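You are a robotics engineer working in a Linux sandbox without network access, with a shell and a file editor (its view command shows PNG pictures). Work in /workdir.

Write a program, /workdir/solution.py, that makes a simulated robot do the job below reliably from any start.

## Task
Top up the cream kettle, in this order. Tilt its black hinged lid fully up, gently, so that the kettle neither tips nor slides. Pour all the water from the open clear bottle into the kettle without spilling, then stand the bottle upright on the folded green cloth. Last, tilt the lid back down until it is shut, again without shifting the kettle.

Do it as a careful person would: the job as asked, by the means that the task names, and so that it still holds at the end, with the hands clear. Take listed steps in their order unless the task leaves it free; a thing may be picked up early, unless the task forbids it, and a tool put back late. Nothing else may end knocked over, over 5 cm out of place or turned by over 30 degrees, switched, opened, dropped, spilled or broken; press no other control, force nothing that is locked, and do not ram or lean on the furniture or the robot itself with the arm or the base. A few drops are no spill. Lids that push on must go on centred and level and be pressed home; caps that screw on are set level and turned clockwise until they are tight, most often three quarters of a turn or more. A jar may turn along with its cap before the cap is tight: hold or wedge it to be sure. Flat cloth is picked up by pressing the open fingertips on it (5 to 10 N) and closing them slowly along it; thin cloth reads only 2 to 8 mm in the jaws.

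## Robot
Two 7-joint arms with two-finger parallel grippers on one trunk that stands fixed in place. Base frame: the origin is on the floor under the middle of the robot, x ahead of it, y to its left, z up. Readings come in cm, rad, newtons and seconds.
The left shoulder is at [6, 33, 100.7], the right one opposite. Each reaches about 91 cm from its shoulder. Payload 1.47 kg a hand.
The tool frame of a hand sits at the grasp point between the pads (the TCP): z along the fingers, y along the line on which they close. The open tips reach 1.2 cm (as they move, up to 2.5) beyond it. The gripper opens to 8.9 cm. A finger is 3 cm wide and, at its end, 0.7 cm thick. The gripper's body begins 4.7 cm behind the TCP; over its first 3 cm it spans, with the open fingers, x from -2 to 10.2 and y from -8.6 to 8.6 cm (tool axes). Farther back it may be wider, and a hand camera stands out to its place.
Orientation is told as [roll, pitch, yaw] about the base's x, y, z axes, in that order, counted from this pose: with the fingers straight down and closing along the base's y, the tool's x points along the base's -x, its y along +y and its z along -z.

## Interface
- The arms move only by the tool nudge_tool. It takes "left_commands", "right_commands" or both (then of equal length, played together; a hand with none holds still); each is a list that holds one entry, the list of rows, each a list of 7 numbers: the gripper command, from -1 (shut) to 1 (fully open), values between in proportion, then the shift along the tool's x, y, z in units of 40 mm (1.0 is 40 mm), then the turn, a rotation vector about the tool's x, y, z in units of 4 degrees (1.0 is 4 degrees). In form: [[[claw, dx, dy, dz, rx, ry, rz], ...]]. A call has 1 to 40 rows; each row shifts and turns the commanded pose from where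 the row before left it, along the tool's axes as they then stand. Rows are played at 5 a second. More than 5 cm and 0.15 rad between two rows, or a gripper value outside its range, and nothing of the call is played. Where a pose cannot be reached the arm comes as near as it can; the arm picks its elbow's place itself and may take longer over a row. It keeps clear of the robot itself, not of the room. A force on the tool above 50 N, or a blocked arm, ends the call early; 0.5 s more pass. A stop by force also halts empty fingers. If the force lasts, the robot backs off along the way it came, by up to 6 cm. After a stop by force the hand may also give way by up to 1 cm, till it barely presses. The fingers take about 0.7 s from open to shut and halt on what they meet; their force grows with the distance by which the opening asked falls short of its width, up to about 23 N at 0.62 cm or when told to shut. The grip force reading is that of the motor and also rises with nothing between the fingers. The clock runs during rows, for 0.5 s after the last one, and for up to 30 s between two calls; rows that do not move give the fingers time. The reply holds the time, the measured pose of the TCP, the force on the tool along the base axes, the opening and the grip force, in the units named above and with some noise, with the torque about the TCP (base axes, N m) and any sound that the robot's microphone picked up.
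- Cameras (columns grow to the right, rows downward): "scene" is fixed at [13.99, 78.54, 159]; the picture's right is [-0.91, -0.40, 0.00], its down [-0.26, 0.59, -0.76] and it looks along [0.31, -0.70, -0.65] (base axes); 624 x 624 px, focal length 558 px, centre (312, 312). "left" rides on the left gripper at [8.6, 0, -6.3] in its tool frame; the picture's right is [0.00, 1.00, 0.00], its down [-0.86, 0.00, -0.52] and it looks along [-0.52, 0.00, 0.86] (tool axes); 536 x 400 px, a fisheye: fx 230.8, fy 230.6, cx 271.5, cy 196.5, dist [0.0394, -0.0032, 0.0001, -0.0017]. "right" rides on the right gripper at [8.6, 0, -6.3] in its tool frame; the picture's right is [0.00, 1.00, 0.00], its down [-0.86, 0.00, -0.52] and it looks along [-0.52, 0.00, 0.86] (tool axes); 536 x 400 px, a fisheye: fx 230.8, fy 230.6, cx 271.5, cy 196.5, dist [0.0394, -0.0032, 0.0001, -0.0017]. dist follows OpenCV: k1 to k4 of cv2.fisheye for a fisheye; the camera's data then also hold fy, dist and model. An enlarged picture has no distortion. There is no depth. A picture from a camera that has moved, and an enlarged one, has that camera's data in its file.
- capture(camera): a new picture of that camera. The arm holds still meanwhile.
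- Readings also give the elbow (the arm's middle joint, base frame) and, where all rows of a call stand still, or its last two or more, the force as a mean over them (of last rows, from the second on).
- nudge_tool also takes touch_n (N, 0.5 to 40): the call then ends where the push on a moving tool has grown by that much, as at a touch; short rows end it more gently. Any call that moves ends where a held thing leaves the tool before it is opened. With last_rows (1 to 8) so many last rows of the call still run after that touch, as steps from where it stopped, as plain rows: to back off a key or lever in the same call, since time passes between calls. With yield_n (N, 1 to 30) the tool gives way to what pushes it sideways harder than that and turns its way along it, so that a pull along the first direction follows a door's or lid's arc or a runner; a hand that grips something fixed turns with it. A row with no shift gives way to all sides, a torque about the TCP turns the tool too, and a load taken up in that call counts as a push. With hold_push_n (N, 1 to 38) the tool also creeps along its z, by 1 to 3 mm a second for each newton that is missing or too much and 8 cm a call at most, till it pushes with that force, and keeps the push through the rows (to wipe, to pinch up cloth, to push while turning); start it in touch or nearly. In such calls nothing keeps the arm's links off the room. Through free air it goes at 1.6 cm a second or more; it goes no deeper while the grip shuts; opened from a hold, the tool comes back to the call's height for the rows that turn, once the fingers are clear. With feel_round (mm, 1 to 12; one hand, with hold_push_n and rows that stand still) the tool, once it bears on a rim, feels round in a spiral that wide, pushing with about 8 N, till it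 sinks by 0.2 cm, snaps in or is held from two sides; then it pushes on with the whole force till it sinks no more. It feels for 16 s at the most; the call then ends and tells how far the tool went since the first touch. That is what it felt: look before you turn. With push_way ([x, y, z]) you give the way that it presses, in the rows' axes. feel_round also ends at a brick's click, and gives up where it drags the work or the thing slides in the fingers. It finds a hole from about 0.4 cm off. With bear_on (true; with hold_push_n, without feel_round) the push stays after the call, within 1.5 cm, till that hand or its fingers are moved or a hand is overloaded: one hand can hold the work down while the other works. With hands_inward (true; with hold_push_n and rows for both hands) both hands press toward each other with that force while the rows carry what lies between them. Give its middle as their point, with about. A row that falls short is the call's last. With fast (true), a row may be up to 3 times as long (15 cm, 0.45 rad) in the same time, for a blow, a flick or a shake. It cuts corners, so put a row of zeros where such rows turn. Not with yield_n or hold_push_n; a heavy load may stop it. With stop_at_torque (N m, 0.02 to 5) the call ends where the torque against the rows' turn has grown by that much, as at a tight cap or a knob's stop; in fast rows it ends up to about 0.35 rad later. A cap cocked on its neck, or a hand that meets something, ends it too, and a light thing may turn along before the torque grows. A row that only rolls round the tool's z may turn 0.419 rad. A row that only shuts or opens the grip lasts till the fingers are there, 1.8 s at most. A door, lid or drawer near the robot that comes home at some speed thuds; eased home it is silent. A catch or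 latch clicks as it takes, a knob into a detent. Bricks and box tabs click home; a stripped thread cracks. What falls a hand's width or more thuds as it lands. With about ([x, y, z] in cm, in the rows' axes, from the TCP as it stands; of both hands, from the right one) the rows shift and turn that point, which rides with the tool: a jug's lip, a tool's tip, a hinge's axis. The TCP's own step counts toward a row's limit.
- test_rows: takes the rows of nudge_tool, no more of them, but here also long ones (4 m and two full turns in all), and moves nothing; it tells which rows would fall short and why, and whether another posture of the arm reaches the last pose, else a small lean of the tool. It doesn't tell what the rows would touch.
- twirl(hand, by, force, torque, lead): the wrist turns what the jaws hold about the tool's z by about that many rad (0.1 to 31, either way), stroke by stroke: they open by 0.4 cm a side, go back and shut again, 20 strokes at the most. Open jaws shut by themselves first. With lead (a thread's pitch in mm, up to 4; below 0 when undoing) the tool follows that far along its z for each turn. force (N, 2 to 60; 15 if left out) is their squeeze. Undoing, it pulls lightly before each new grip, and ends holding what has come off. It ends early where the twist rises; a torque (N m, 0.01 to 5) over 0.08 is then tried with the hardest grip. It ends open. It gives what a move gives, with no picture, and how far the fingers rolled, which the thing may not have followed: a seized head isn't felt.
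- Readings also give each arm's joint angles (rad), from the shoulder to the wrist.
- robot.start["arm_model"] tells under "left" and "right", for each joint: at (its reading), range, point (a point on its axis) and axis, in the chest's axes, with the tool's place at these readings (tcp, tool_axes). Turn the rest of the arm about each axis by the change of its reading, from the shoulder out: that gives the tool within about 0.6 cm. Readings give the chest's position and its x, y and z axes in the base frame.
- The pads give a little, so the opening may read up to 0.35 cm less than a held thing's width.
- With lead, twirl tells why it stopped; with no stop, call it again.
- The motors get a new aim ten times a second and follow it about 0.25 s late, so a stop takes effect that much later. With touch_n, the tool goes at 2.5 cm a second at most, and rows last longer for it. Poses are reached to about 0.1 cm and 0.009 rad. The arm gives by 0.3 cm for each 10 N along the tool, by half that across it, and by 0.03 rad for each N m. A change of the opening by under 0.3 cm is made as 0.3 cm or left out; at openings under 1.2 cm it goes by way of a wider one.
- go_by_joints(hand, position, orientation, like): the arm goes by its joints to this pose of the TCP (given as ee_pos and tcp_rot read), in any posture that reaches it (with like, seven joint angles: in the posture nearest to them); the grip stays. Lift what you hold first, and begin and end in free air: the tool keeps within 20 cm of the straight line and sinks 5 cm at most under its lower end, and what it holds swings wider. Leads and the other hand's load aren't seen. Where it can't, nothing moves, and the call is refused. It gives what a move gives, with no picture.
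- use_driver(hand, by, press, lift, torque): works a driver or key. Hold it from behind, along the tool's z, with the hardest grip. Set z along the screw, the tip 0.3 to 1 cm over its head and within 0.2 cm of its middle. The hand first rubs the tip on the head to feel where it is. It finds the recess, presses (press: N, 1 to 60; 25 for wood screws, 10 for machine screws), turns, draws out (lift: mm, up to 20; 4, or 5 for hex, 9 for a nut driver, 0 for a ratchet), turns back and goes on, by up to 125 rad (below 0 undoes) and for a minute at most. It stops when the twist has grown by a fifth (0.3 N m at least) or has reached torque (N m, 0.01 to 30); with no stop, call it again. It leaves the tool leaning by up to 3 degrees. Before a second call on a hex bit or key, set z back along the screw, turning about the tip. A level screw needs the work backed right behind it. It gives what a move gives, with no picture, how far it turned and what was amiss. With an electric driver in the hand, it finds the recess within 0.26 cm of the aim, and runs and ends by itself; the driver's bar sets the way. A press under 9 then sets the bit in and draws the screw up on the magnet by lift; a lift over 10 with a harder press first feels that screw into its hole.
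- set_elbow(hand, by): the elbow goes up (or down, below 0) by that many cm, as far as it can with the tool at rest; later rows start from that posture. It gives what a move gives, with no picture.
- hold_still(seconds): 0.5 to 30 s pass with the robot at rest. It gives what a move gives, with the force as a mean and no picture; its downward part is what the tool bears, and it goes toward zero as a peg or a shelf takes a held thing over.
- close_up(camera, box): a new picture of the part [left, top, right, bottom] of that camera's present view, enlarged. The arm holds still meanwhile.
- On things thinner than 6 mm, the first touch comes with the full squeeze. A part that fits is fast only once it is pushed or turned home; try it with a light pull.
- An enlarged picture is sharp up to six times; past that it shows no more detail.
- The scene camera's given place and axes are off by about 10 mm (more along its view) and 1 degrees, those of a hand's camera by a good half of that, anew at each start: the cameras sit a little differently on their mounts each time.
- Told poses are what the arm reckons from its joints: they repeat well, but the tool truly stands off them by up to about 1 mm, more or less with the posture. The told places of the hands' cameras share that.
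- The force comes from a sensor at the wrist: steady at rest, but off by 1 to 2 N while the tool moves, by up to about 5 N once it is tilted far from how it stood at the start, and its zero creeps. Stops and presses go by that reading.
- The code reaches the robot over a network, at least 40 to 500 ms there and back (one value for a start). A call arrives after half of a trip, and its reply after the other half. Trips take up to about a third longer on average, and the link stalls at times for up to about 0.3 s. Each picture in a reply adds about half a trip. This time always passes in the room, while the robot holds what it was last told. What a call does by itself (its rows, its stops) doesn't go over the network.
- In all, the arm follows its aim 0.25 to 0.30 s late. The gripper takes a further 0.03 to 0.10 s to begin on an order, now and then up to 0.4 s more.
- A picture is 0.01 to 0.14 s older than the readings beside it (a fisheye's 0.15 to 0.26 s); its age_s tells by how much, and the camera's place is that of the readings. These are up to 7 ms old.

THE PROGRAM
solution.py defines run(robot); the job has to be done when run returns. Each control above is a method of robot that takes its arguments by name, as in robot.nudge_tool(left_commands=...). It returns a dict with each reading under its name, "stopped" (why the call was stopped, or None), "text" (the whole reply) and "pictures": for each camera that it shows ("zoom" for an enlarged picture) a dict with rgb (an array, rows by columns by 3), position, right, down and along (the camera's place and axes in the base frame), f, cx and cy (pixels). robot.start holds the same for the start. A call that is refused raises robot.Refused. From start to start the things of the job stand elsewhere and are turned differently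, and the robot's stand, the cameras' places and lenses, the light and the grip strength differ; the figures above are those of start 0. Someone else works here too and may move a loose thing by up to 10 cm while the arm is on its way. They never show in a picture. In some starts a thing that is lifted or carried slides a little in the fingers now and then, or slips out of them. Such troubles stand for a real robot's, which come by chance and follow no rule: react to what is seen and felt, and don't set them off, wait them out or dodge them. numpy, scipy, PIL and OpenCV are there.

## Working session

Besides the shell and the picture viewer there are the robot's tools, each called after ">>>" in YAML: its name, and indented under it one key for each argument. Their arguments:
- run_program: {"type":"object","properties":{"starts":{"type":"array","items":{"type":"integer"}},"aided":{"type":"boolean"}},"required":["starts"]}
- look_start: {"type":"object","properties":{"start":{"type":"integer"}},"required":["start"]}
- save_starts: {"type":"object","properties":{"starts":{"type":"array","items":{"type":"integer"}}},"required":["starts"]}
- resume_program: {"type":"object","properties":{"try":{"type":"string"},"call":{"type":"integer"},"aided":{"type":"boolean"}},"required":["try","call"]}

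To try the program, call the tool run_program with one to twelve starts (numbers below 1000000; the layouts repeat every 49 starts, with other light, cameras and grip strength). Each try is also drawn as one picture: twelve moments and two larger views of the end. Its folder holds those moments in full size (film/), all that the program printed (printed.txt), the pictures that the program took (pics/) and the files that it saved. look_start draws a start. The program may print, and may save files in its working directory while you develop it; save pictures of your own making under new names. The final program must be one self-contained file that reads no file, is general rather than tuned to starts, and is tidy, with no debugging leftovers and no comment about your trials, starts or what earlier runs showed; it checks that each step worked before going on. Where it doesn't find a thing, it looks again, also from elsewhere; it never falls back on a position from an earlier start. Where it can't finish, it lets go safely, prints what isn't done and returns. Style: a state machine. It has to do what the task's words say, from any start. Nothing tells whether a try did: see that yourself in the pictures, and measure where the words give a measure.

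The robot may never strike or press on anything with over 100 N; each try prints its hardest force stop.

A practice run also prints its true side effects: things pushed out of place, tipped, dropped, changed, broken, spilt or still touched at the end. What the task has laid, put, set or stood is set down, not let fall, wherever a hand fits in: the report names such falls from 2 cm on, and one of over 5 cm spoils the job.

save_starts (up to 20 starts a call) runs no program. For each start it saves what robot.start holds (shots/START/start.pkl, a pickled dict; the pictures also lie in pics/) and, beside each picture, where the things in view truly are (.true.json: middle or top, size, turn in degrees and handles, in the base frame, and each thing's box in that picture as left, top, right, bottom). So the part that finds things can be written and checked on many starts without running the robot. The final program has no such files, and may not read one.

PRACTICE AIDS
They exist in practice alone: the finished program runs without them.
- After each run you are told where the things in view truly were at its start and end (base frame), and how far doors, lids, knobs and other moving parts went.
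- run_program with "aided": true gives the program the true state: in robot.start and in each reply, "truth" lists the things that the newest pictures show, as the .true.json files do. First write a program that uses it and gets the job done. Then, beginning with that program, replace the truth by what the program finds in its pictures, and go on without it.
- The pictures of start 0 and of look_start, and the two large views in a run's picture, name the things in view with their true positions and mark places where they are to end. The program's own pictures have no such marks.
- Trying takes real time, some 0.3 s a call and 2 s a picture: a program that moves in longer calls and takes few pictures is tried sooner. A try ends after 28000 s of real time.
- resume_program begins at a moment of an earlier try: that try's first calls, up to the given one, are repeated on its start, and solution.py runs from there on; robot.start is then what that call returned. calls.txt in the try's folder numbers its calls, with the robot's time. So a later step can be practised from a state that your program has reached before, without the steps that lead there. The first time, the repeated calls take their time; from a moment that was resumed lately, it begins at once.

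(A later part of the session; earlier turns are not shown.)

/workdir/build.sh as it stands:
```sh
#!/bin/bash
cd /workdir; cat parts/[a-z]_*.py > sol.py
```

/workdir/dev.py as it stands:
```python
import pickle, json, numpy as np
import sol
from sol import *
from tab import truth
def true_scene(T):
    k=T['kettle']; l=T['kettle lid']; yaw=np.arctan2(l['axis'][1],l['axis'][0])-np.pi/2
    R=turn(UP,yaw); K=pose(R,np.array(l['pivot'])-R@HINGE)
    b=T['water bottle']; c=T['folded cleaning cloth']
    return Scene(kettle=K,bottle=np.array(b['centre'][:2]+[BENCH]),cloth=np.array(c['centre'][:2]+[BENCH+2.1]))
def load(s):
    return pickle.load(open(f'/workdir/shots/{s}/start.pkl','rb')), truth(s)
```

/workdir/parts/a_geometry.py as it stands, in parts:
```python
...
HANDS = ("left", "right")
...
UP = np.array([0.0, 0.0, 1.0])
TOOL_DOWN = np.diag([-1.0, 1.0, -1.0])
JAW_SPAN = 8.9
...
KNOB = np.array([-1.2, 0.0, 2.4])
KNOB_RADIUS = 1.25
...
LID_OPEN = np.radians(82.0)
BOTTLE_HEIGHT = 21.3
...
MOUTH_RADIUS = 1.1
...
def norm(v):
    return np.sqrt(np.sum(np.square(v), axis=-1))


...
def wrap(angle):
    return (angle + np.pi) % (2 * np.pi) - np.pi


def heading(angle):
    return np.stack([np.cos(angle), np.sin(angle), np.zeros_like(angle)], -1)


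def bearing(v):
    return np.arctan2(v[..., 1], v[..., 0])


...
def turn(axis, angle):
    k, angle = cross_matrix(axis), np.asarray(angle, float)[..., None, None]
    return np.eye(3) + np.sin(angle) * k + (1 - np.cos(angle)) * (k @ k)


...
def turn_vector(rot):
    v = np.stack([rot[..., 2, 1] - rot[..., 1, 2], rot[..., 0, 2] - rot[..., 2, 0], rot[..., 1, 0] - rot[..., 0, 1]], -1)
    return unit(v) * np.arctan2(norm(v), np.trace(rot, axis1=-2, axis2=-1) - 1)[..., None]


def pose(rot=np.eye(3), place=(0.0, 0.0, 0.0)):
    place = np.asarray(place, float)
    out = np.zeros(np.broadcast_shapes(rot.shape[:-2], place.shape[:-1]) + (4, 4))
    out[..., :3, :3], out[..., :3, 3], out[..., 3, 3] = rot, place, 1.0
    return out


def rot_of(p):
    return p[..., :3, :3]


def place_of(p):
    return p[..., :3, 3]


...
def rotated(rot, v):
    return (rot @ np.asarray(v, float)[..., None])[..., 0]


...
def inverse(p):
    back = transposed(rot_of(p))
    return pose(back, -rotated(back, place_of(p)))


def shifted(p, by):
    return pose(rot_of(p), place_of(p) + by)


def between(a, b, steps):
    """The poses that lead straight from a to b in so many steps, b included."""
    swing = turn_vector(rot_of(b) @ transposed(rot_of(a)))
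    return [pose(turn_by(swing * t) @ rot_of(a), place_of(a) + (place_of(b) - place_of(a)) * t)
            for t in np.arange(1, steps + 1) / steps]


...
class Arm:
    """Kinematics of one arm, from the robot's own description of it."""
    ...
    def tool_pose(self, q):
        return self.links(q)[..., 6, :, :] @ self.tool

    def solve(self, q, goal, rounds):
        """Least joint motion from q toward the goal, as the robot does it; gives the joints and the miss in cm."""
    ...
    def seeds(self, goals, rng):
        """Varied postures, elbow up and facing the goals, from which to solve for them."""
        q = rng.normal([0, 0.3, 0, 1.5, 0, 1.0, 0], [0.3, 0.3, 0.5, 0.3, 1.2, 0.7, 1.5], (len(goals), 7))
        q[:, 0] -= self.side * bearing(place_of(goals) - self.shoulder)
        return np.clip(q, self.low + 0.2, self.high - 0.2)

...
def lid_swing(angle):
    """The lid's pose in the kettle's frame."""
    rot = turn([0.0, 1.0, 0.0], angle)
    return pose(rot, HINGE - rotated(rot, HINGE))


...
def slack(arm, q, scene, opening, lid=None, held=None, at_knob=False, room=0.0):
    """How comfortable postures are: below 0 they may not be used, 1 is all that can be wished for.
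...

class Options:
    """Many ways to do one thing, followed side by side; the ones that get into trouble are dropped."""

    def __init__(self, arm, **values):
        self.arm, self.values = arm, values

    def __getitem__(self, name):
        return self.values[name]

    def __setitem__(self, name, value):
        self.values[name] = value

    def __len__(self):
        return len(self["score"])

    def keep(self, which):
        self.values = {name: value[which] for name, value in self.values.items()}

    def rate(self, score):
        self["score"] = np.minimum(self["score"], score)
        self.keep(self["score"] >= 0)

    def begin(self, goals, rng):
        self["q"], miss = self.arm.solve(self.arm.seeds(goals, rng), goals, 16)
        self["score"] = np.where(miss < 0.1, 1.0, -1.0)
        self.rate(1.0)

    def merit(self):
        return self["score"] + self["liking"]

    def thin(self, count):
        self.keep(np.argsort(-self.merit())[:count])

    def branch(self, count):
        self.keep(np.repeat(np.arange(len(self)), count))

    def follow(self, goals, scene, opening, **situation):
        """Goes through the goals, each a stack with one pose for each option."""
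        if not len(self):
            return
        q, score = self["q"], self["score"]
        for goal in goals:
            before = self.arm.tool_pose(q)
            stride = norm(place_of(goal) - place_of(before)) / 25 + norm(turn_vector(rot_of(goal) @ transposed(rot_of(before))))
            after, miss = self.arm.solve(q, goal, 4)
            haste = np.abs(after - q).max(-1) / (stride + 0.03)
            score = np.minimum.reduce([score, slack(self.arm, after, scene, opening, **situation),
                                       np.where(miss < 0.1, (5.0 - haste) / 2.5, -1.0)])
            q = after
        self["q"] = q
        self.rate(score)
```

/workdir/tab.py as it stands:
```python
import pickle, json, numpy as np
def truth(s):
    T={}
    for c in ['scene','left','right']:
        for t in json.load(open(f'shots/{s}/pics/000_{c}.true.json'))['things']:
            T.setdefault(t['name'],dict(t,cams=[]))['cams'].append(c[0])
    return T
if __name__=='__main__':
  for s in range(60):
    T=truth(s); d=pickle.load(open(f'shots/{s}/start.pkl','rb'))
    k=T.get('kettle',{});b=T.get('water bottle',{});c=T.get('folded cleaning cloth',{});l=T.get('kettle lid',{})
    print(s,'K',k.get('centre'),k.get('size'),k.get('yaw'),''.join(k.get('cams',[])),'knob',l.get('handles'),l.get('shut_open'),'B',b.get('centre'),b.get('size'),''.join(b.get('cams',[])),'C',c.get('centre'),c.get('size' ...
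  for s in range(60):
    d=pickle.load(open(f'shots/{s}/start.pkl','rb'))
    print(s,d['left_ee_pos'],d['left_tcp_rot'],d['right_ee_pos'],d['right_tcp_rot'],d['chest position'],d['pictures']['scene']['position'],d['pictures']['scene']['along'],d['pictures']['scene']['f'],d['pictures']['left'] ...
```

```bash
cd /workdir; cat > parts/b_plans.py <<'E'


# ------------------------------------------------------------------------------------------------
# Planning the lid's swing
# ------------------------------------------------------------------------------------------------

KNOB_JAWS = 5.0
KNOB_APPROACH = 6.0


def knob_pose(kettle, angle, way, back=0.0):
    """The tool's pose when the pads pinch the knob with their corners, which keeps them clear of the lid.

    The way's spin turns the line of the pads away from the hinge's direction. Its leans tilt the fingers
    about that line, at the shut and at the open lid; where they differ, the knob turns between the pads."""
    shut, opened = way["shut lean"], way["open lean"]
    rot = turn(UP, way["spin"]) @ TOOL_DOWN @ turn([0.0, 1.0, 0.0], shut + (opened - shut) * angle / LID_OPEN)
    knob_in_tool = np.multiply.outer(np.clip(shut + opened, -0.6, 0.6), [-1.0, 0.0, 0.0]) + [0.0, 0.0, 1.65 + back]
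    return kettle @ lid_swing(angle) @ pose(rot, KNOB - rotated(rot, knob_in_tool))


def plan_lid(arm, scene, rng, rigid):
    """Ways to carry the knob between the shut and the open lid; rigid ones turn the hand with the lid."""
    count = 3000 if rigid else 8000
    lean = np.radians(rng.uniform(-70, 85 if rigid else 96, count))
    ways = Options(arm, {"spin": rng.uniform(-np.pi, np.pi, count), "shut lean": lean, "open lean": lean})

    def at(angle, back=0.0):
        return knob_pose(scene.kettle, angle, ways, back)

    ways.begin(at(LID_OPEN, KNOB_APPROACH), rng)
    ways["open"] = ways["q"]
    ways.follow([at(LID_OPEN, KNOB_APPROACH)], scene, KNOB_JAWS, lid=LID_OPEN)
    ways.follow([at(LID_OPEN)], scene, KNOB_JAWS, lid=LID_OPEN, at_knob=True)
    if not rigid:
        ways.thin(300)
        ways.branch(8)
        ways["shut lean"] = np.sign(ways["open lean"]) * np.radians(rng.uniform(0, 85, len(ways)))
    for angle in np.linspace(LID_OPEN, 0, 9)[1:]:
        ways.follow([at(angle)], scene, 2 * KNOB_RADIUS, lid=angle, at_knob=True)
    ways.follow([at(0.0, KNOB_APPROACH / 2)], scene, KNOB_JAWS, lid=0.0, at_knob=True)
    ways.follow([at(0.0, KNOB_APPROACH)], scene, KNOB_JAWS, lid=0.0)
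    ways["shut"] = ways["q"]
    ways["liking"] = (-0.3 * np.abs(ways["open lean"] - ways["shut lean"]) - 0.1 * np.abs(ways["shut lean"] - 0.5)
                      - 0.05 * np.abs(np.sin(ways["spin"])) - 0.02 * np.abs(ways["q"][:, [2, 4, 6]]).sum(-1))
    return ways.best(10)


# ------------------------------------------------------------------------------------------------
# Planning with the bottle
# ------------------------------------------------------------------------------------------------

GRIP_HEIGHT = 10.0
GRIP_JAWS = 6.4
BOTTLE_APPROACH = 9.0
HOVER = 16.0
LIFTS = np.array([8.0, 14.0, 24.0, 34.0])
FULL_TILT = np.radians(130.0)
# Tilt in degrees; how far the lip stands short of the kettle's axis; how high it stands over the hinge.
POUR_CURVE = np.array([(0, 9.0, 23.5), (20, 4.5, 18.0), (35, 2.5, 12.0), (45, 2.0, 8.6), (60, 1.8, 5.8), (75, 1.6, 4.0),
                       (90, 1.4, 3.2), (110, 0.9, 3.2), (130, 0.4, 3.4), (150, 0.0, 3.6)])


def bottle_grip(pitch):
    """The tool's pose in the bottle's frame: fingers along x and pitched down, the camera on top."""
    level = np.array([[0.0, 0.0, 1.0], [0.0, -1.0, 0.0], [1.0, 0.0, 0.0]])
    return pose(turn([0.0, 1.0, 0.0], pitch) @ level, [-0.6, 0.0, GRIP_HEIGHT])


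def upright(foot, facing, lift=0.0, back=0.0):
    """The frame of a bottle that stands at foot, or so far above it and back toward the hand."""
    return pose(turn(UP, facing), foot + np.multiply.outer(lift, UP) - back * heading(facing))


def pouring(kettle, way, tilt):
    """The bottle's frame at this tilt, with its lip on the curve that leads over the kettle's opening."""
    short, high = (np.interp(np.degrees(tilt), POUR_CURVE[:, 0], POUR_CURVE[:, i]) for i in (1, 2))
    toward = heading(way["toward"])
    tip = turn(np.cross(UP, toward), tilt)
    lip = place_of(kettle) - short * toward + np.multiply.outer(high + way["higher"], UP) - 0.5 * kettle[:3, 0]
    return pose(tip @ turn(UP, way["pour facing"]), lip - rotated(tip, BOTTLE_HEIGHT * UP + MOUTH_RADIUS * toward))


def around(arm, place, rng, count, spread):
    return bearing(place - arm.shoulder) + np.radians(rng.uniform(-spread, spread, count))


def follow_held(ways, frames, scene):
    grip = bottle_grip(ways["pitch"])
    ways.follow([frame @ grip for frame in frames], replace(scene, bottle=None), GRIP_JAWS, held=inverse(grip))


def follow_leaving(ways, foot, facing, scene):
    """The open hand draws back from a bottle at foot and rises; backward, this is the way to take it."""
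    scene = replace(scene, bottle=foot)
    ways.follow([upright(foot, ways[facing], back=BOTTLE_APPROACH / 2) @ bottle_grip(ways["pitch"])],
                replace(scene, bottle=None), JAW_SPAN)
    ways.follow([upright(foot, ways[facing], lift, BOTTLE_APPROACH) @ bottle_grip(ways["pitch"])
                 for lift in (0.0, HOVER / 2, HOVER)], scene, JAW_SPAN)


def way_down(start, foot, facing, lift):
    """Frames that lead an upright bottle from start over to foot and down."""
    above = upright(foot, facing, lift)
    return between(start, above, 6) + between(above, upright(foot, facing), 3)


def follow_to(ways, start, foot, name, scene, rng):
    """Tries several ways to bring the held bottle from the frames start(ways) down on foot, and to leave it."""
    ways.thin(120)
    ways.branch(14)
    ways[name + " facing"] = around(ways.arm, foot, rng, len(ways), 85)
    ways[name + " lift"] = rng.choice(LIFTS, len(ways))
    ways["liking"] = ways["liking"] - 0.004 * ways[name + " lift"]
    follow_held(ways, way_down(start(ways), foot, ways[name + " facing"], ways[name + " lift"]), scene)
    follow_leaving(ways, foot, name + " facing", scene)
    ways[name] = ways["q"]


def plan_pour(arm, scene, rng):
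    """Ways to take the bottle and empty it into the open kettle."""
    count = 4000
    facing = around(arm, place_of(scene.kettle), rng, count, 85)
    askew = np.radians(rng.uniform(-40, 40, count))
    ways = Options(arm, {"pitch": np.radians(rng.uniform(0, 18, count)), "pour facing": facing,
                         "toward": facing + rng.choice([-1, 1], count) * np.pi / 2 + askew,
                         "higher": rng.choice([0.0, 0.0, 1.0, 2.0], count)})
    ways["liking"] = -0.25 * np.abs(askew) - 0.1 * ways["higher"]
    ways.begin(pouring(scene.kettle, ways, FULL_TILT) @ bottle_grip(ways["pitch"]), rng)
    for tilt in np.linspace(FULL_TILT, 0, 12):
        follow_held(ways, [pouring(scene.kettle, ways, tilt)], scene)
    ways["ready"] = ways["q"]
    follow_to(ways, lambda w: pouring(scene.kettle, w, 0.0), scene.bottle, "pick", scene, rng)
    return ways


def plan_pour_and_set(ways, foot, scene, rng):
    """Continues ways of pouring by setting the bottle down on foot."""
    ways = Options(ways.arm, dict(ways.values, q=ways["ready"]))
    follow_to(ways, lambda w: pouring(scene.kettle, w, 0.0), foot, "set", scene, rng)
    return ways.best(10)


def plan_shift(arm, foot, scene, rng):
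    """Ways to take the bottle and stand it on foot."""
    count = 1500
    ways = Options(arm, {"pitch": np.radians(rng.uniform(0, 18, count)), "pick lift": rng.choice(LIFTS, count),
                         "pick facing": around(arm, scene.bottle, rng, count, 85)})
    ways["liking"] = -0.004 * ways["pick lift"]

    def lifted(w, share=1.0):
        return upright(scene.bottle, w["pick facing"], w["pick lift"] * share)

    ways.begin(lifted(ways) @ bottle_grip(ways["pitch"]), rng)
    ways["ready"] = ways["q"]
    follow_held(ways, [lifted(ways, share) for share in (1.0, 0.5, 0.0)], scene)
    follow_leaving(ways, scene.bottle, "pick facing", scene)
    ways["pick"], ways["q"] = ways["q"], ways["ready"]
    follow_to(ways, lifted, foot, "set", scene, rng)
    return ways.best(10)
E
python3 - <<'E'
s=open('parts/a_geometry.py').read()
a=s.index('class Options:')
s=s[:a]+'''class Options:
    """Many ways to do one thing, followed side by side; the ones that get into trouble are dropped."""

    def __init__(self, arm, values):
        count = len(next(iter(values.values())))
        self.arm, self.values = arm, {"score": np.ones(count), "liking": np.zeros(count), **values}

    def __getitem__(self, name):
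        return self.values[name]

    def __setitem__(self, name, value):
        self.values[name] = value

    def __len__(self):
        return len(self["score"])

    def keep(self, which):
        self.values = {name: value[which] for name, value in self.values.items()}

    def begin(self, goals, rng):
        self["q"], miss = self.arm.solve(self.arm.seeds(goals, rng), goals, 16)
        self.keep(miss < 0.1)

    def thin(self, count):
        self.keep(np.argsort(-self["score"] - self["liking"])[:count])

    def branch(self, count):
        self.keep(np.repeat(np.arange(len(self)), count))

    def best(self, count):
        self.thin(count)
        return [dict({name: value[i] for name, value in self.values.items()}, hand=self.arm.hand)
                for i in range(len(self))]

    def follow(self, goals, scene, opening, **situation):
        """Goes through the goals, each a stack with one pose for each option."""
        for goal in goals if len(self) else []:
            before = self.arm.tool_pose(self["q"])
            stride = norm(place_of(goal) - place_of(before)) / 25 + norm(turn_vector(rot_of(inverse(before) @ goal)))
            q, miss = self.arm.solve(self["q"], goal, 4)
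            haste = np.abs(q - self["q"]).max(-1) / (stride + 0.03)
            self["q"] = q
            self["score"] = np.minimum.reduce([self["score"], np.where(miss < 0.1, (5.0 - haste) / 2.5, -1.0),
                                               slack(self.arm, q, scene, opening, **situation)])
        self.keep(self["score"] >= 0)
'''
open('parts/a_geometry.py','w').write(s)
E
./build.sh; cat > t.py <<'E'
from dev import *
import time
D=np.degrees
for s in (40,6,32,43):
  for dx in (0,3,6):
    d,T=load(s); sc=true_scene(T); sc.kettle=shifted(sc.kettle,[dx,0,0]); rng=np.random.default_rng(0); t=time.time(); out=''
    for h,r in (('right',1),('right',0),('left',1),('left',0)):
        w=plan_lid(Arm(h,d),sc,rng,r)
        out+=f" | {h[0]} {r} "+(f"{w[0]['score']:.2f} sp {D(w[0]['spin']):4.0f} ln {D(w[0]['shut lean']):3.0f} {D(w[0]['open lean']):3.0f}" if len(w) else '-')
    print(s,place_of(sc.kettle)[:2].round(0),T['kettle']['yaw'],out,round(time.time()-t,1))
def sh(w): return f"{w[0]['score']:.2f}" if w else ' -  '
for s in range(49):
    d,T=load(s); sc=true_scene(T); sc.lid=LID_OPEN; rng=np.random.default_rng(0); t=time.time(); out=''
    for h in HANDS:
        a=Arm(h,d); w=plan_pour(a,sc,rng)
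        c=plan_pour_and_set(w,sc.cloth,sc,rng); b=plan_pour_and_set(w,sc.bottle,sc,rng); x=plan_shift(a,sc.cloth,sc,rng)
        out+=f" | {h[0]} cloth {sh(c)} back {sh(b)} shift {sh(x)}"
        y=c or b
        if y: y=y[0]; out+=f" p{D(y['pitch']):2.0f} f{D(y['pour facing']):4.0f} t{D(wrap(y['toward']-y['pour facing'])):4.0f} h{y['higher']:.0f} pf{D(y['pick facing']):4.0f}"
    print(s,place_of(sc.kettle)[:2].round(0),T['kettle']['yaw'],out,round(time.time()-t,1))
E
python3 t.py
```

```text
40 [ 67. -36.] -12.0  | r 1 - | r 0 0.46 sp -178 ln  43  95 | l 1 - | l 0 - 1.7
40 [ 70. -36.] -12.0  | r 1 - | r 0 - | l 1 - | l 0 - 1.4
40 [ 73. -36.] -12.0  | r 1 - | r 0 - | l 1 - | l 0 - 2.0
6 [ 69. -44.] 29.0  | r 1 0.78 sp  102 ln  71  71 | r 0 0.77 sp   93 ln  69  71 | l 1 - | l 0 - 3.3
6 [ 72. -44.] 29.0  | r 1 0.59 sp  102 ln  74  74 | r 0 0.61 sp  108 ln  69  75 | l 1 - | l 0 - 2.1
6 [ 75. -44.] 29.0  | r 1 0.37 sp  100 ln  79  79 | r 0 0.38 sp  104 ln  78  79 | l 1 - | l 0 - 2.0
32 [ 60. -19.] 37.0  | r 1 0.64 sp  109 ln  74  74 | r 0 0.75 sp  179 ln  73  87 | l 1 1.00 sp  102 ln  51  51 | l 0 1.00 sp  109 ln  47  48 3.8
32 [ 63. -19.] 37.0  | r 1 0.53 sp  126 ln  78  78 | r 0 0.76 sp  180 ln  78  94 | l 1 0.97 sp  103 ln  55  55 | l 0 1.00 sp  106 ln  56  57 3.2
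32 [ 66. -19.] 37.0  | r 1 0.32 sp  100 ln  79  79 | r 0 0.63 sp  176 ln  78  95 | l 1 0.95 sp  115 ln  68  68 | l 0 1.00 sp  112 ln  65  66 2.7
43 [ 48. -15.] 20.0  | r 1 0.73 sp -126 ln  73  73 | r 0 1.00 sp -173 ln  28  75 | l 1 1.00 sp  106 ln  41  41 | l 0 1.00 sp  116 ln  41  42 4.8
43 [ 51. -15.] 20.0  | r 1 0.59 sp -133 ln  77  77 | r 0 1.00 sp -179 ln  29  80 | l 1 1.00 sp  110 ln  49  49 | l 0 1.00 sp  109 ln  47  48 4.7
43 [ 54. -15.] 20.0  | r 1 0.42 sp  139 ln  81  81 | r 0 0.95 sp -179 ln  32  84 | l 1 1.00 sp  116 ln  56  56 | l 0 1.00 sp  114 ln  49  52 3.7
0 [ 69. -17.] 116.0  | l cloth  -   back  -   shift 1.00 | r cloth  -   back  -   shift 1.00 3.8
1 [ 68. -26.] -133.0  | l cloth 0.01 back 0.19 shift 1.00 p 0 f -23 t -88 h2 pf  -5 | r cloth  -   back  -   shift 1.00 4.3
2 [ 71. -33.] 163.0  | l cloth  -   back  -   shift 1.00 | r cloth  -   back  -   shift  -   3.5
3 [ 58. -34.] 69.0  | l cloth  -   back  -   shift 1.00 | r cloth  -   back  -   shift 0.74 4.7
4 [ 60. -23.] 56.0  | l cloth  -   back  -   shift 1.00 | r cloth  -   back 0.32 shift  -   p10 f  39 t -51 h0 pf  61 5.8
5 [ 63. -28.] -92.0  | l cloth 0.38 back 0.38 shift 1.00 p 6 f -86 t -51 h0 pf -83 | r cloth 0.31 back 0.31 shift 0.95 p 7 f -46 t  54 h1 pf  22 9.4
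6 [ 69. -44.] 29.0  | l cloth  -   back  -   shift 1.00 | r cloth 0.57 back 0.46 shift 1.00 p11 f   7 t -54 h2 pf  60 6.9
7 [ 57. -26.] -172.0  | l cloth  -   back 0.04 shift 1.00 p 2 f -53 t -89 h1 pf -48 | r cloth  -   back  -   shift 1.00 3.7
8 [ 69. -36.] -110.0  | l cloth  -   back  -   shift 1.00 | r cloth  -   back  -   shift 1.00 3.5
9 [ 68. -26.] 89.0  | l cloth  -   back  -   shift 1.00 | r cloth  -   back  -   shift 1.00 4.1
10 [67. -8.] -72.0  | l cloth 0.67 back 0.62 shift 1.00 p11 f -86 t -50 h2 pf -90 | r cloth 0.22 back 0.23 shift 1.00 p15 f -55 t  80 h2 pf   1 8.2
11 [68. -1.] -73.0  | l cloth 0.71 back 0.60 shift 1.00 p11 f -81 t -50 h2 pf -81 | r cloth  -   back  -   shift 1.00 7.3
12 [ 72. -33.] 150.0  | l cloth  -   back  -   shift 1.00 | r cloth  -   back  -   shift 1.00 3.6
13 [ 56. -28.] -148.0  | l cloth 0.11 back 0.12 shift 1.00 p 0 f -31 t -88 h2 pf  21 | r cloth  -   back  -   shift 0.86 3.9
14 [ 80. -20.] 168.0  | l cloth  -   back  -   shift 1.00 | r cloth  -   back  -   shift 1.00 3.6
15 [68. -8.] -171.0  | l cloth  -   back  -   shift 1.00 | r cloth  -   back  -   shift 1.00 3.5
16 [ 65. -36.] 176.0  | l cloth  -   back  -   shift 1.00 | r cloth  -   back  -   shift 1.00 3.4
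17 [ 60. -34.] -68.0  | l cloth 0.45 back 0.45 shift 1.00 p 9 f -79 t -54 h1 pf -81 | r cloth  -   back 0.55 shift  -   p 3 f -62 t  58 h2 pf -15 9.7
18 [ 75. -22.] -54.0  | l cloth 0.38 back 0.28 shift 1.00 p18 f -41 t -75 h2 pf -54 | r cloth  -   back 0.41 shift  -   p 3 f -16 t  51 h1 pf -14 10.5
19 [ 61. -38.] -97.0  | l cloth 0.21 back 0.21 shift 1.00 p 2 f -90 t  83 h2 pf -73 | r cloth  -   back 0.58 shift  -   p16 f -54 t  51 h2 pf -44 7.8
20 [ 61. -26.] -81.0  | l cloth 0.36 back 0.52 shift 1.00 p 6 f -86 t -51 h0 pf-116 | r cloth 0.33 back 0.43 shift 1.00 p 2 f -48 t  55 h1 pf -19 9.9
21 [ 75. -18.] 176.0  | l cloth  -   back  -   shift 1.00 | r cloth  -   back  -   shift  -   3.4
22 [77. -5.] 163.0  | l cloth  -   back  -   shift 1.00 | r cloth  -   back  -   shift 0.45 2.6
23 [ 76. -20.] -137.0  | l cloth 0.16 back 0.16 shift 1.00 p 1 f -23 t -88 h2 pf  68 | r cloth  -   back  -   shift 0.94 3.5
24 [ 71. -22.] 177.0  | l cloth  -   back  -   shift 1.00 | r cloth  -   back  -   shift 1.00 3.4
25 [ 56. -27.] -20.0  | l cloth 0.44 back 0.47 shift 1.00 p 2 f -35 t -62 h2 pf  22 | r cloth 0.31 back 0.49 shift 0.92 p13 f -44 t  71 h1 pf   1 9.3
26 [75. -7.] -109.0  | l cloth 0.01 back 0.01 shift 1.00 p 2 f-108 t  91 h1 pf -75 | r cloth  -   back  -   shift 1.00 4.3
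27 [ 64. -36.] 40.0  | l cloth  -   back  -   shift 1.00 | r cloth 0.53 back 0.53 shift 1.00 p12 f  41 t -53 h1 pf  90 6.6
28 [ 55. -25.] -54.0  | l cloth 0.56 back 0.56 shift 1.00 p17 f -63 t -51 h1 pf -38 | r cloth 0.64 back 0.55 shift 0.88 p 4 f -52 t  53 h2 pf -28 9.7
29 [ 65. -29.] 131.0  | l cloth  -   back  -   shift 1.00 | r cloth  -   back  -   shift 1.00 3.4
30 [ 66. -20.] 173.0  | l cloth  -   back  -   shift 1.00 | r cloth  -   back  -   shift 1.00 3.4
31 [ 64. -28.] -172.0  | l cloth  -   back  -   shift 1.00 | r cloth  -   back  -   shift 0.53 3.2
32 [ 60. -19.] 37.0  | l cloth 0.23 back 0.23 shift 1.00 p 9 f   8 t -72 h2 pf  10 | r cloth 0.29 back 0.22 shift 1.00 p13 f  61 t -64 h1 pf  47 6.0
33 [ 79. -19.] -99.0  | l cloth 0.18 back 0.18 shift 1.00 p 1 f  17 t -88 h2 pf  22 | r cloth  -   back  -   shift  -   3.5
34 [ 66. -30.] 124.0  | l cloth  -   back  -   shift 1.00 | r cloth  -   back  -   shift 1.00 3.6
35 [ 69. -31.] -139.0  | l cloth 0.11 back 0.11 shift 1.00 p 0 f -26 t -88 h2 pf  15 | r cloth  -   back  -   shift 1.00 3.6
36 [ 73. -26.] 136.0  | l cloth  -   back  -   shift 1.00 | r cloth  -   back  -   shift 1.00 3.7
37 [ 68. -24.] -100.0  | l cloth 0.15 back 0.11 shift 1.00 p 2 f -64 t -77 h1 pf -76 | r cloth  -   back  -   shift 1.00 6.5
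38 [ 61. -22.] -26.0  | l cloth 0.48 back 0.48 shift 1.00 p17 f -58 t -51 h1 pf -43 | r cloth 0.55 back 0.55 shift 1.00 p14 f -19 t  51 h1 pf -34 10.0
39 [ 57. -34.] -49.0  | l cloth 0.47 back 0.47 shift 1.00 p 8 f -42 t -64 h2 pf  -6 | r cloth 0.59 back 0.56 shift 1.00 p 3 f -62 t  58 h2 pf -45 9.9
40 [ 67. -36.] -12.0  | l cloth 0.01 back 0.01 shift 1.00 p 5 f -13 t -91 h1 pf  -1 | r cloth 0.51 back 0.63 shift 1.00 p18 f -34 t  65 h2 pf -29 6.8
41 [ 59. -31.] 34.0  | l cloth  -   back  -   shift 1.00 | r cloth 0.17 back 0.06 shift 1.00 p11 f  32 t -58 h0 pf  34 4.8
42 [ 67. -16.] -63.0  | l cloth 0.48 back 0.48 shift 1.00 p 9 f -66 t -54 h1 pf -73 | r cloth 0.36 back 0.36 shift 1.00 p14 f -15 t  51 h1 pf  -6 9.8
43 [ 48. -15.] 20.0  | l cloth 0.34 back 0.34 shift 1.00 p12 f -19 t -55 h1 pf   8 | r cloth  -   back  -   shift  -   7.0
44 [ 65. -22.] -86.0  | l cloth 0.38 back 0.38 shift 1.00 p 6 f -82 t -51 h0 pf -97 | r cloth 0.33 back 0.33 shift 1.00 p 8 f -51 t  63 h2 pf  -2 8.2
45 [ 60. -28.] -109.0  | l cloth 0.42 back 0.31 shift 1.00 p10 f -83 t -63 h2 pf-102 | r cloth 0.10 back 0.10 shift 1.00 p 3 f -75 t  67 h1 pf -10 6.6
46 [ 72. -19.] -60.0  | l cloth 0.64 back 0.64 shift 1.00 p16 f -67 t -54 h2 pf -62 | r cloth  -   back 0.28 shift  -   p 7 f -33 t  59 h1 pf  -7 10.0
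47 [ 77. -25.] 163.0  | l cloth  -   back  -   shift 1.00 | r cloth  -   back  -   shift 0.57 3.7
48 [ 67. -25.] -91.0  | l cloth 0.50 back 0.50 shift 1.00 p 6 f -75 t -60 h2 pf -55 | r cloth 0.26 back 0.26 shift 1.00 p12 f -65 t  71 h2 pf -10 7.4
```

```bash
cd /workdir; ls; cat parts/a_geometry.py
```

```text
__pycache__
build.sh
dev.py
lib0.py
mont.py
parts
pics
runs
shots
sol.py
solution.py
start0
t.py
tab.py
view
from dataclasses import dataclass, field, replace

import cv2
import numpy as np
from scipy import ndimage
from scipy.optimize import least_squares
from scipy.spatial.transform import Rotation

# ------------------------------------------------------------------------------------------------
# Sizes (cm, rad, N)
# ------------------------------------------------------------------------------------------------

HANDS = ("left", "right")
BENCH = 76.0
UP = np.array([0.0, 0.0, 1.0])
TOOL_DOWN = np.diag([-1.0, 1.0, -1.0])
JAW_SPAN = 8.9

# The kettle's frame sits on its axis at the height of the hinge; x points to the handle, y along the hinge.
HINGE_HEIGHT = 19.85
HINGE = np.array([6.35, 0.0, 0.0])
KNOB = np.array([-1.2, 0.0, 2.4])
KNOB_RADIUS = 1.25
LID_RADIUS = 6.0
LID_CHORD = -4.25
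LID_OPEN = np.radians(82.0)

BOTTLE_HEIGHT = 21.3
BOTTLE_RADIUS = 3.2
MOUTH_RADIUS = 1.1
RING_HEIGHT = 19.4
RING_RADIUS = 1.55
BOTTLE_BALLS = np.array([(2.5, 3.7), (6.0, 3.5), (9.5, 3.5), (12.5, 3.4), (15.5, 2.7), (18.0, 1.9), (20.2, 1.8)])
CLOTH_THICKNESS = 2.0
CLOTH_SIDE = 16.4

# Balls round the right arm when it points straight up: link, place from the shoulder, radius.
ARM_BALLS = np.array([
    (0, 0, 0, -14, 6.5), (0, 0, 0, 0, 6), (1, 0, 8, 0, 6), (1, 0, 8, 9, 6), (1, 0, 0, 14, 6), (2, 0, 0, 22, 6),
    (2, 5.3, 0, 29.3, 6), (3, 5.3, -9, 29.3, 5.5), (3, -1, -9, 37, 5.5), (3, -2.5, 0, 39, 5.5), (3, -2.5, 0, 46, 5),
    (4, -2.5, -4, 53, 5), (4, -2.5, -7, 58, 4), (4, -2.5, -6, 63.5, 4.5), (5, -2.5, 2, 63.5, 4.8),
    (5, -10.1, 0, 63.5, 4.8), (5, -10.1, 0, 69, 4.5)])
UPPER_ARM, WRIST = slice(0, 10), slice(12, 17)
FINGER_BALLS = 8


# ------------------------------------------------------------------------------------------------
# Geometry; every function takes stacks of its arguments as well
# ------------------------------------------------------------------------------------------------

def norm(v):
    return np.sqrt(np.sum(np.square(v), axis=-1))


def unit(v):
    return v / np.maximum(norm(v), 1e-12)[..., None]


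def wrap(angle):
    return (angle + np.pi) % (2 * np.pi) - np.pi


def heading(angle):
    return np.stack([np.cos(angle), np.sin(angle), np.zeros_like(angle)], -1)


def bearing(v):
    return np.arctan2(v[..., 1], v[..., 0])


def cross_matrix(v):
    return np.cross(np.eye(3), np.asarray(v, float)[..., None, :])


def turn(axis, angle):
    k, angle = cross_matrix(axis), np.asarray(angle, float)[..., None, None]
    return np.eye(3) + np.sin(angle) * k + (1 - np.cos(angle)) * (k @ k)


def turn_by(vector):
    return turn(unit(vector), norm(vector))


def turn_vector(rot):
    v = np.stack([rot[..., 2, 1] - rot[..., 1, 2], rot[..., 0, 2] - rot[..., 2, 0], rot[..., 1, 0] - rot[..., 0, 1]], -1)
    return unit(v) * np.arctan2(norm(v), np.trace(rot, axis1=-2, axis2=-1) - 1)[..., None]


def pose(rot=np.eye(3), place=(0.0, 0.0, 0.0)):
    place = np.asarray(place, float)
    out = np.zeros(np.broadcast_shapes(rot.shape[:-2], place.shape[:-1]) + (4, 4))
    out[..., :3, :3], out[..., :3, 3], out[..., 3, 3] = rot, place, 1.0
    return out


def rot_of(p):
    return p[..., :3, :3]


def place_of(p):
    return p[..., :3, 3]


def transposed(rot):
    return np.swapaxes(rot, -1, -2)


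def rotated(rot, v):
    return (rot @ np.asarray(v, float)[..., None])[..., 0]


def carried(p, point):
    return rotated(rot_of(p), point) + place_of(p)


def inverse(p):
    back = transposed(rot_of(p))
    return pose(back, -rotated(back, place_of(p)))


def shifted(p, by):
    return pose(rot_of(p), place_of(p) + by)


def between(a, b, steps):
    """The poses that lead straight from a to b in so many steps, b included."""
    swing = turn_vector(rot_of(b) @ transposed(rot_of(a)))
    return [pose(turn_by(swing * t) @ rot_of(a), place_of(a) + (place_of(b) - place_of(a)) * t)
            for t in np.arange(1, steps + 1) / steps]


def hand_balls(opening):
    """Balls round the gripper in the tool frame; the first FINGER_BALLS of them are the fingers."""
    half = opening / 2
    tip = np.interp(opening, [2.4, 6.4, 8.9], [2.45, 1.95, 1.2])
    knee, back = np.interp(opening, [2.4, 8.9], [5.1, 7.4]), np.interp(opening, [2.4, 8.9], [-4.9, -7.2])
    pairs = [(0.7, half + 0.5, tip - 0.8, 1.05), (-0.7, half + 0.5, tip - 0.8, 1.05), (0, half + 0.6, tip - 2.8, 1.6),
             (0, half + 1.0, tip - 5.0, 1.6), (0, knee, back, 1.6), (0, 2.6, -7.6, 3.1), (0, 1.2, -12, 4.0)]
    single = [(0, 0, -16, 4.4), (-4.3, 0, -11, 2.6), (6, 0, -11, 1.4), (9.5, 0, -8.5, 2.0)]
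    return np.array([(x, side * y, z, r) for x, y, z, r in pairs for side in (1, -1)] + single)


class Arm:
    """Kinematics of one arm, from the robot's own description of it."""

    def __init__(self, hand, start):
        model, chest = start["arm_model"][hand], np.array(start["chest position"])
        self.hand = hand
        self.side = 1.0 if hand == "left" else -1.0
        self.at = np.array(model["at"])
        self.low, self.high = np.array(model["range"]).T
        self.points = np.array(model["point"]) + chest
        self.axes = unit(np.array(model["axis"]))
        self.tool = pose(Rotation.from_matrix(np.array(model["tool_axes"]).T).as_matrix(), model["tcp"] + chest)
        self.shoulder = self.points[0]
        k = cross_matrix(self.axes)
        self.sines = pose(k, -rotated(k, self.points)) - pose(np.zeros((3, 3)))
        self.cosines = self.sines @ self.sines
        self.ball_links = ARM_BALLS[:, 0].astype(int)
        upright = self.links(np.zeros(7))[self.ball_links]
        self.ball_places = carried(inverse(upright), self.shoulder + ARM_BALLS[:, 1:4] * [1, -self.side, 1])

    def links(self, q):
        angle = (q - self.at)[..., None, None]
        out = np.eye(4) + np.sin(angle) * self.sines + (1 - np.cos(angle)) * self.cosines
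        for i in range(1, 7):
            out[..., i, :, :] = out[..., i - 1, :, :] @ out[..., i, :, :]
        return out

    def tool_pose(self, q):
        return self.links(q)[..., 6, :, :] @ self.tool

    def solve(self, q, goal, rounds):
        """Least joint motion from q toward the goal, as the robot does it; gives the joints and the miss in cm."""
        lever = 30.0
        for left in range(rounds, -1, -1):
            links = self.links(q)
            tool = links[..., 6, :, :] @ self.tool
            error = np.concatenate([(place_of(goal) - place_of(tool)) / lever,
                                    turn_vector(rot_of(goal) @ transposed(rot_of(tool)))], -1)
            miss = norm(error)
            if left == 0 or np.all(miss < 2e-4):
                return q, miss * lever
            axes = rotated(rot_of(links), self.axes)
            jac = np.concatenate([np.cross(axes, place_of(tool)[..., None, :] - carried(links, self.points)) / lever,
                                  axes], -1)
            error *= np.minimum(1, 0.6 / np.maximum(miss, 1e-9))[..., None]
            damping = (2e-4 + 0.03 * np.minimum(miss, 0.6) ** 2)[..., None, None] * np.eye(6)
            step = (jac @ np.linalg.solve(transposed(jac) @ jac + damping, error[..., None]))[..., 0]
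            q = np.clip(q + step, self.low, self.high)

    def seeds(self, goals, rng):
        """Varied postures, elbow up and facing the goals, from which to solve for them."""
        q = rng.normal([0, 0.3, 0, 1.5, 0, 1.0, 0], [0.3, 0.3, 0.5, 0.3, 1.2, 0.7, 1.5], (len(goals), 7))
        q[:, 0] -= self.side * bearing(place_of(goals) - self.shoulder)
        return np.clip(q, self.low + 0.2, self.high - 0.2)

    def balls(self, q, opening):
        """Middles and radii of the balls round the arm and round the hand, and the tool's pose."""
        links, hand = self.links(q), hand_balls(opening)
        tool = links[..., 6, :, :] @ self.tool
        return ((carried(links[..., self.ball_links, :, :], self.ball_places), ARM_BALLS[:, 4]),
                (carried(tool[..., None, :, :], hand[:, :3]), hand[:, 3]), tool)


def lid_swing(angle):
    """The lid's pose in the kettle's frame."""
    rot = turn([0.0, 1.0, 0.0], angle)
    return pose(rot, HINGE - rotated(rot, HINGE))


def outside(*overhangs):
    """Distance from a block, given how far the point is beyond each pair of its faces."""
    over = np.stack(overhangs, -1)
    return norm(np.maximum(over, 0)) + np.minimum(over.max(-1), 0)


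def ball_gap(a, b):
    return (norm(a[0][..., :, None, :] - b[0][..., None, :, :]) - a[1][:, None] - b[1]).min((-1, -2))


@dataclass
class Scene:
    """What is known of the bench: the kettle's pose, the lid's angle, the bottle's foot, the cloth's top."""
    kettle: np.ndarray = None
    lid: float = 0.0
    bottle: np.ndarray = None
    cloth: np.ndarray = None
    small_things: list = field(default_factory=list)
    idle_arm: tuple = None

    def body_gap(self, points):
        p = carried(inverse(self.kettle), points)
        x, y, z = p[..., 0], p[..., 1], p[..., 2]
        body = outside(np.hypot(x, y) - np.clip(6.1 - 0.095 * z, 6.1, 7.8), z + 0.25)
        spout = outside(np.hypot(x + 6.0, y) - 1.9, np.abs(z + 1.6) - 1.4)
        handle = outside(np.abs(x - 10.0) - 4.2, np.abs(y) - 1.3, z + 0.4)
        switch = norm(p - [5.5, -9.5, -17.5]) - 3.0
        return np.minimum.reduce([body, spout, handle, switch])

    def lid_gap(self, points, angle):
        p = carried(inverse(self.kettle @ lid_swing(angle)), points)
        plate = outside(np.maximum(np.hypot(p[..., 0], p[..., 1]) - LID_RADIUS, LID_CHORD - p[..., 0]),
                        np.abs(p[..., 2] - 0.35) - 0.65)
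        return np.minimum(plate, norm(p - KNOB) - 1.5)

    def bottle_gap(self, points):
        p = points - self.bottle
        radius = np.interp(p[..., 2], [13.5, 18.5], [BOTTLE_RADIUS, 1.7])
        return outside(norm(p[..., :2]) - radius, p[..., 2] - BOTTLE_HEIGHT)

    def gap(self, balls, lid=None):
        """Each ball's distance from the kettle, its lid and the standing bottle."""
        points, radii = balls
        gaps = [np.full(points.shape[:-1], 99.0)]
        if self.kettle is not None:
            gaps += [self.body_gap(points), self.lid_gap(points, self.lid if lid is None else lid)]
        if self.bottle is not None:
            gaps.append(self.bottle_gap(points))
        return np.minimum.reduce(gaps) - radii


def slack(arm, q, scene, opening, lid=None, held=None, at_knob=False, room=0.0):
    """How comfortable postures are: below 0 they may not be used, 1 is all that can be wished for.

    held is the bottle's pose in the tool frame; room is extra clearance asked of the hand."""
    limb, hand, tool = arm.balls(q, opening)
    hand_gap = scene.gap(hand, lid)
    if at_knob:
        hand_gap = hand_gap[..., FINGER_BALLS:]
    upper, wrist = [(limb[0][..., part, :], limb[1][part]) for part in (UPPER_ARM, WRIST)]
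    mast = (np.array([(0.0, 0.0, z) for z in range(80, 170, 10)]), np.full(9, 7.0))
    outer = (np.concatenate([limb[0][..., 6:, :], hand[0][..., 8:, :]], -2), np.concatenate([limb[1][6:], hand[1][8:]]))
    slacks = [
        (np.minimum(q - arm.low, arm.high - q).min(-1) - 0.08) / 0.3,
        (q[..., 3] - 0.6) / 0.35, (2.85 - q[..., 3]) / 0.3, (2.65 - q[..., 5]) / 0.3,
        (hand_gap.min(-1) - 0.8 - room) / 2.0,
        (scene.gap(limb, lid).min(-1) - 2.0) / 4.0,
        ((hand[0][..., 2] - hand[1]).min(-1) - BENCH - 2.5) / 2.0,
        ((limb[0][..., 2:, 2] - limb[1][2:]).min(-1) - BENCH - 3.0) / 3.0,
        (ball_gap(hand, upper) - 4.0) / 5.0, (ball_gap(wrist, upper) - 1.0) / 3.0, (ball_gap(outer, mast) - 3.0) / 5.0]
    if scene.idle_arm is not None:
        slacks.append((ball_gap(outer, scene.idle_arm) - 5.0) / 6.0)
    if held is not None:
        axis = np.outer(BOTTLE_BALLS[:, 0], UP)
        bottle = (carried((tool @ held)[..., None, :, :], axis), BOTTLE_BALLS[:, 1])
        slacks += [(scene.gap(bottle, lid).min(-1) - 0.8) / 1.0, (ball_gap(bottle, limb) - 2.0) / 4.0]
    return np.minimum(np.minimum.reduce(slacks), 1.0)


class Options:
    """Many ways to do one thing, followed side by side; the ones that get into trouble are dropped."""

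    def __init__(self, arm, values):
        count = len(next(iter(values.values())))
        self.arm, self.values = arm, {"score": np.ones(count), "liking": np.zeros(count), **values}

    def __getitem__(self, name):
        return self.values[name]

    def __setitem__(self, name, value):
        self.values[name] = value

    def __len__(self):
        return len(self["score"])

    def keep(self, which):
        self.values = {name: value[which] for name, value in self.values.items()}

    def begin(self, goals, rng):
        self["q"], miss = self.arm.solve(self.arm.seeds(goals, rng), goals, 16)
        self.keep(miss < 0.1)

    def thin(self, count):
        self.keep(np.argsort(-self["score"] - self["liking"])[:count])

    def branch(self, count):
        self.keep(np.repeat(np.arange(len(self)), count))

    def best(self, count):
        self.thin(count)
        return [dict({name: value[i] for name, value in self.values.items()}, hand=self.arm.hand)
                for i in range(len(self))]

    def follow(self, goals, scene, opening, **situation):
        """Goes through the goals, each a stack with one pose for each option."""
        for goal in goals if len(self) else []:
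            before = self.arm.tool_pose(self["q"])
            stride = norm(place_of(goal) - place_of(before)) / 25 + norm(turn_vector(rot_of(inverse(before) @ goal)))
            q, miss = self.arm.solve(self["q"], goal, 4)
            haste = np.abs(q - self["q"]).max(-1) / (stride + 0.03)
            self["q"] = q
            self["score"] = np.minimum.reduce([self["score"], np.where(miss < 0.1, (5.0 - haste) / 2.5, -1.0),
                                               slack(self.arm, q, scene, opening, **situation)])
        self.keep(self["score"] >= 0)
```

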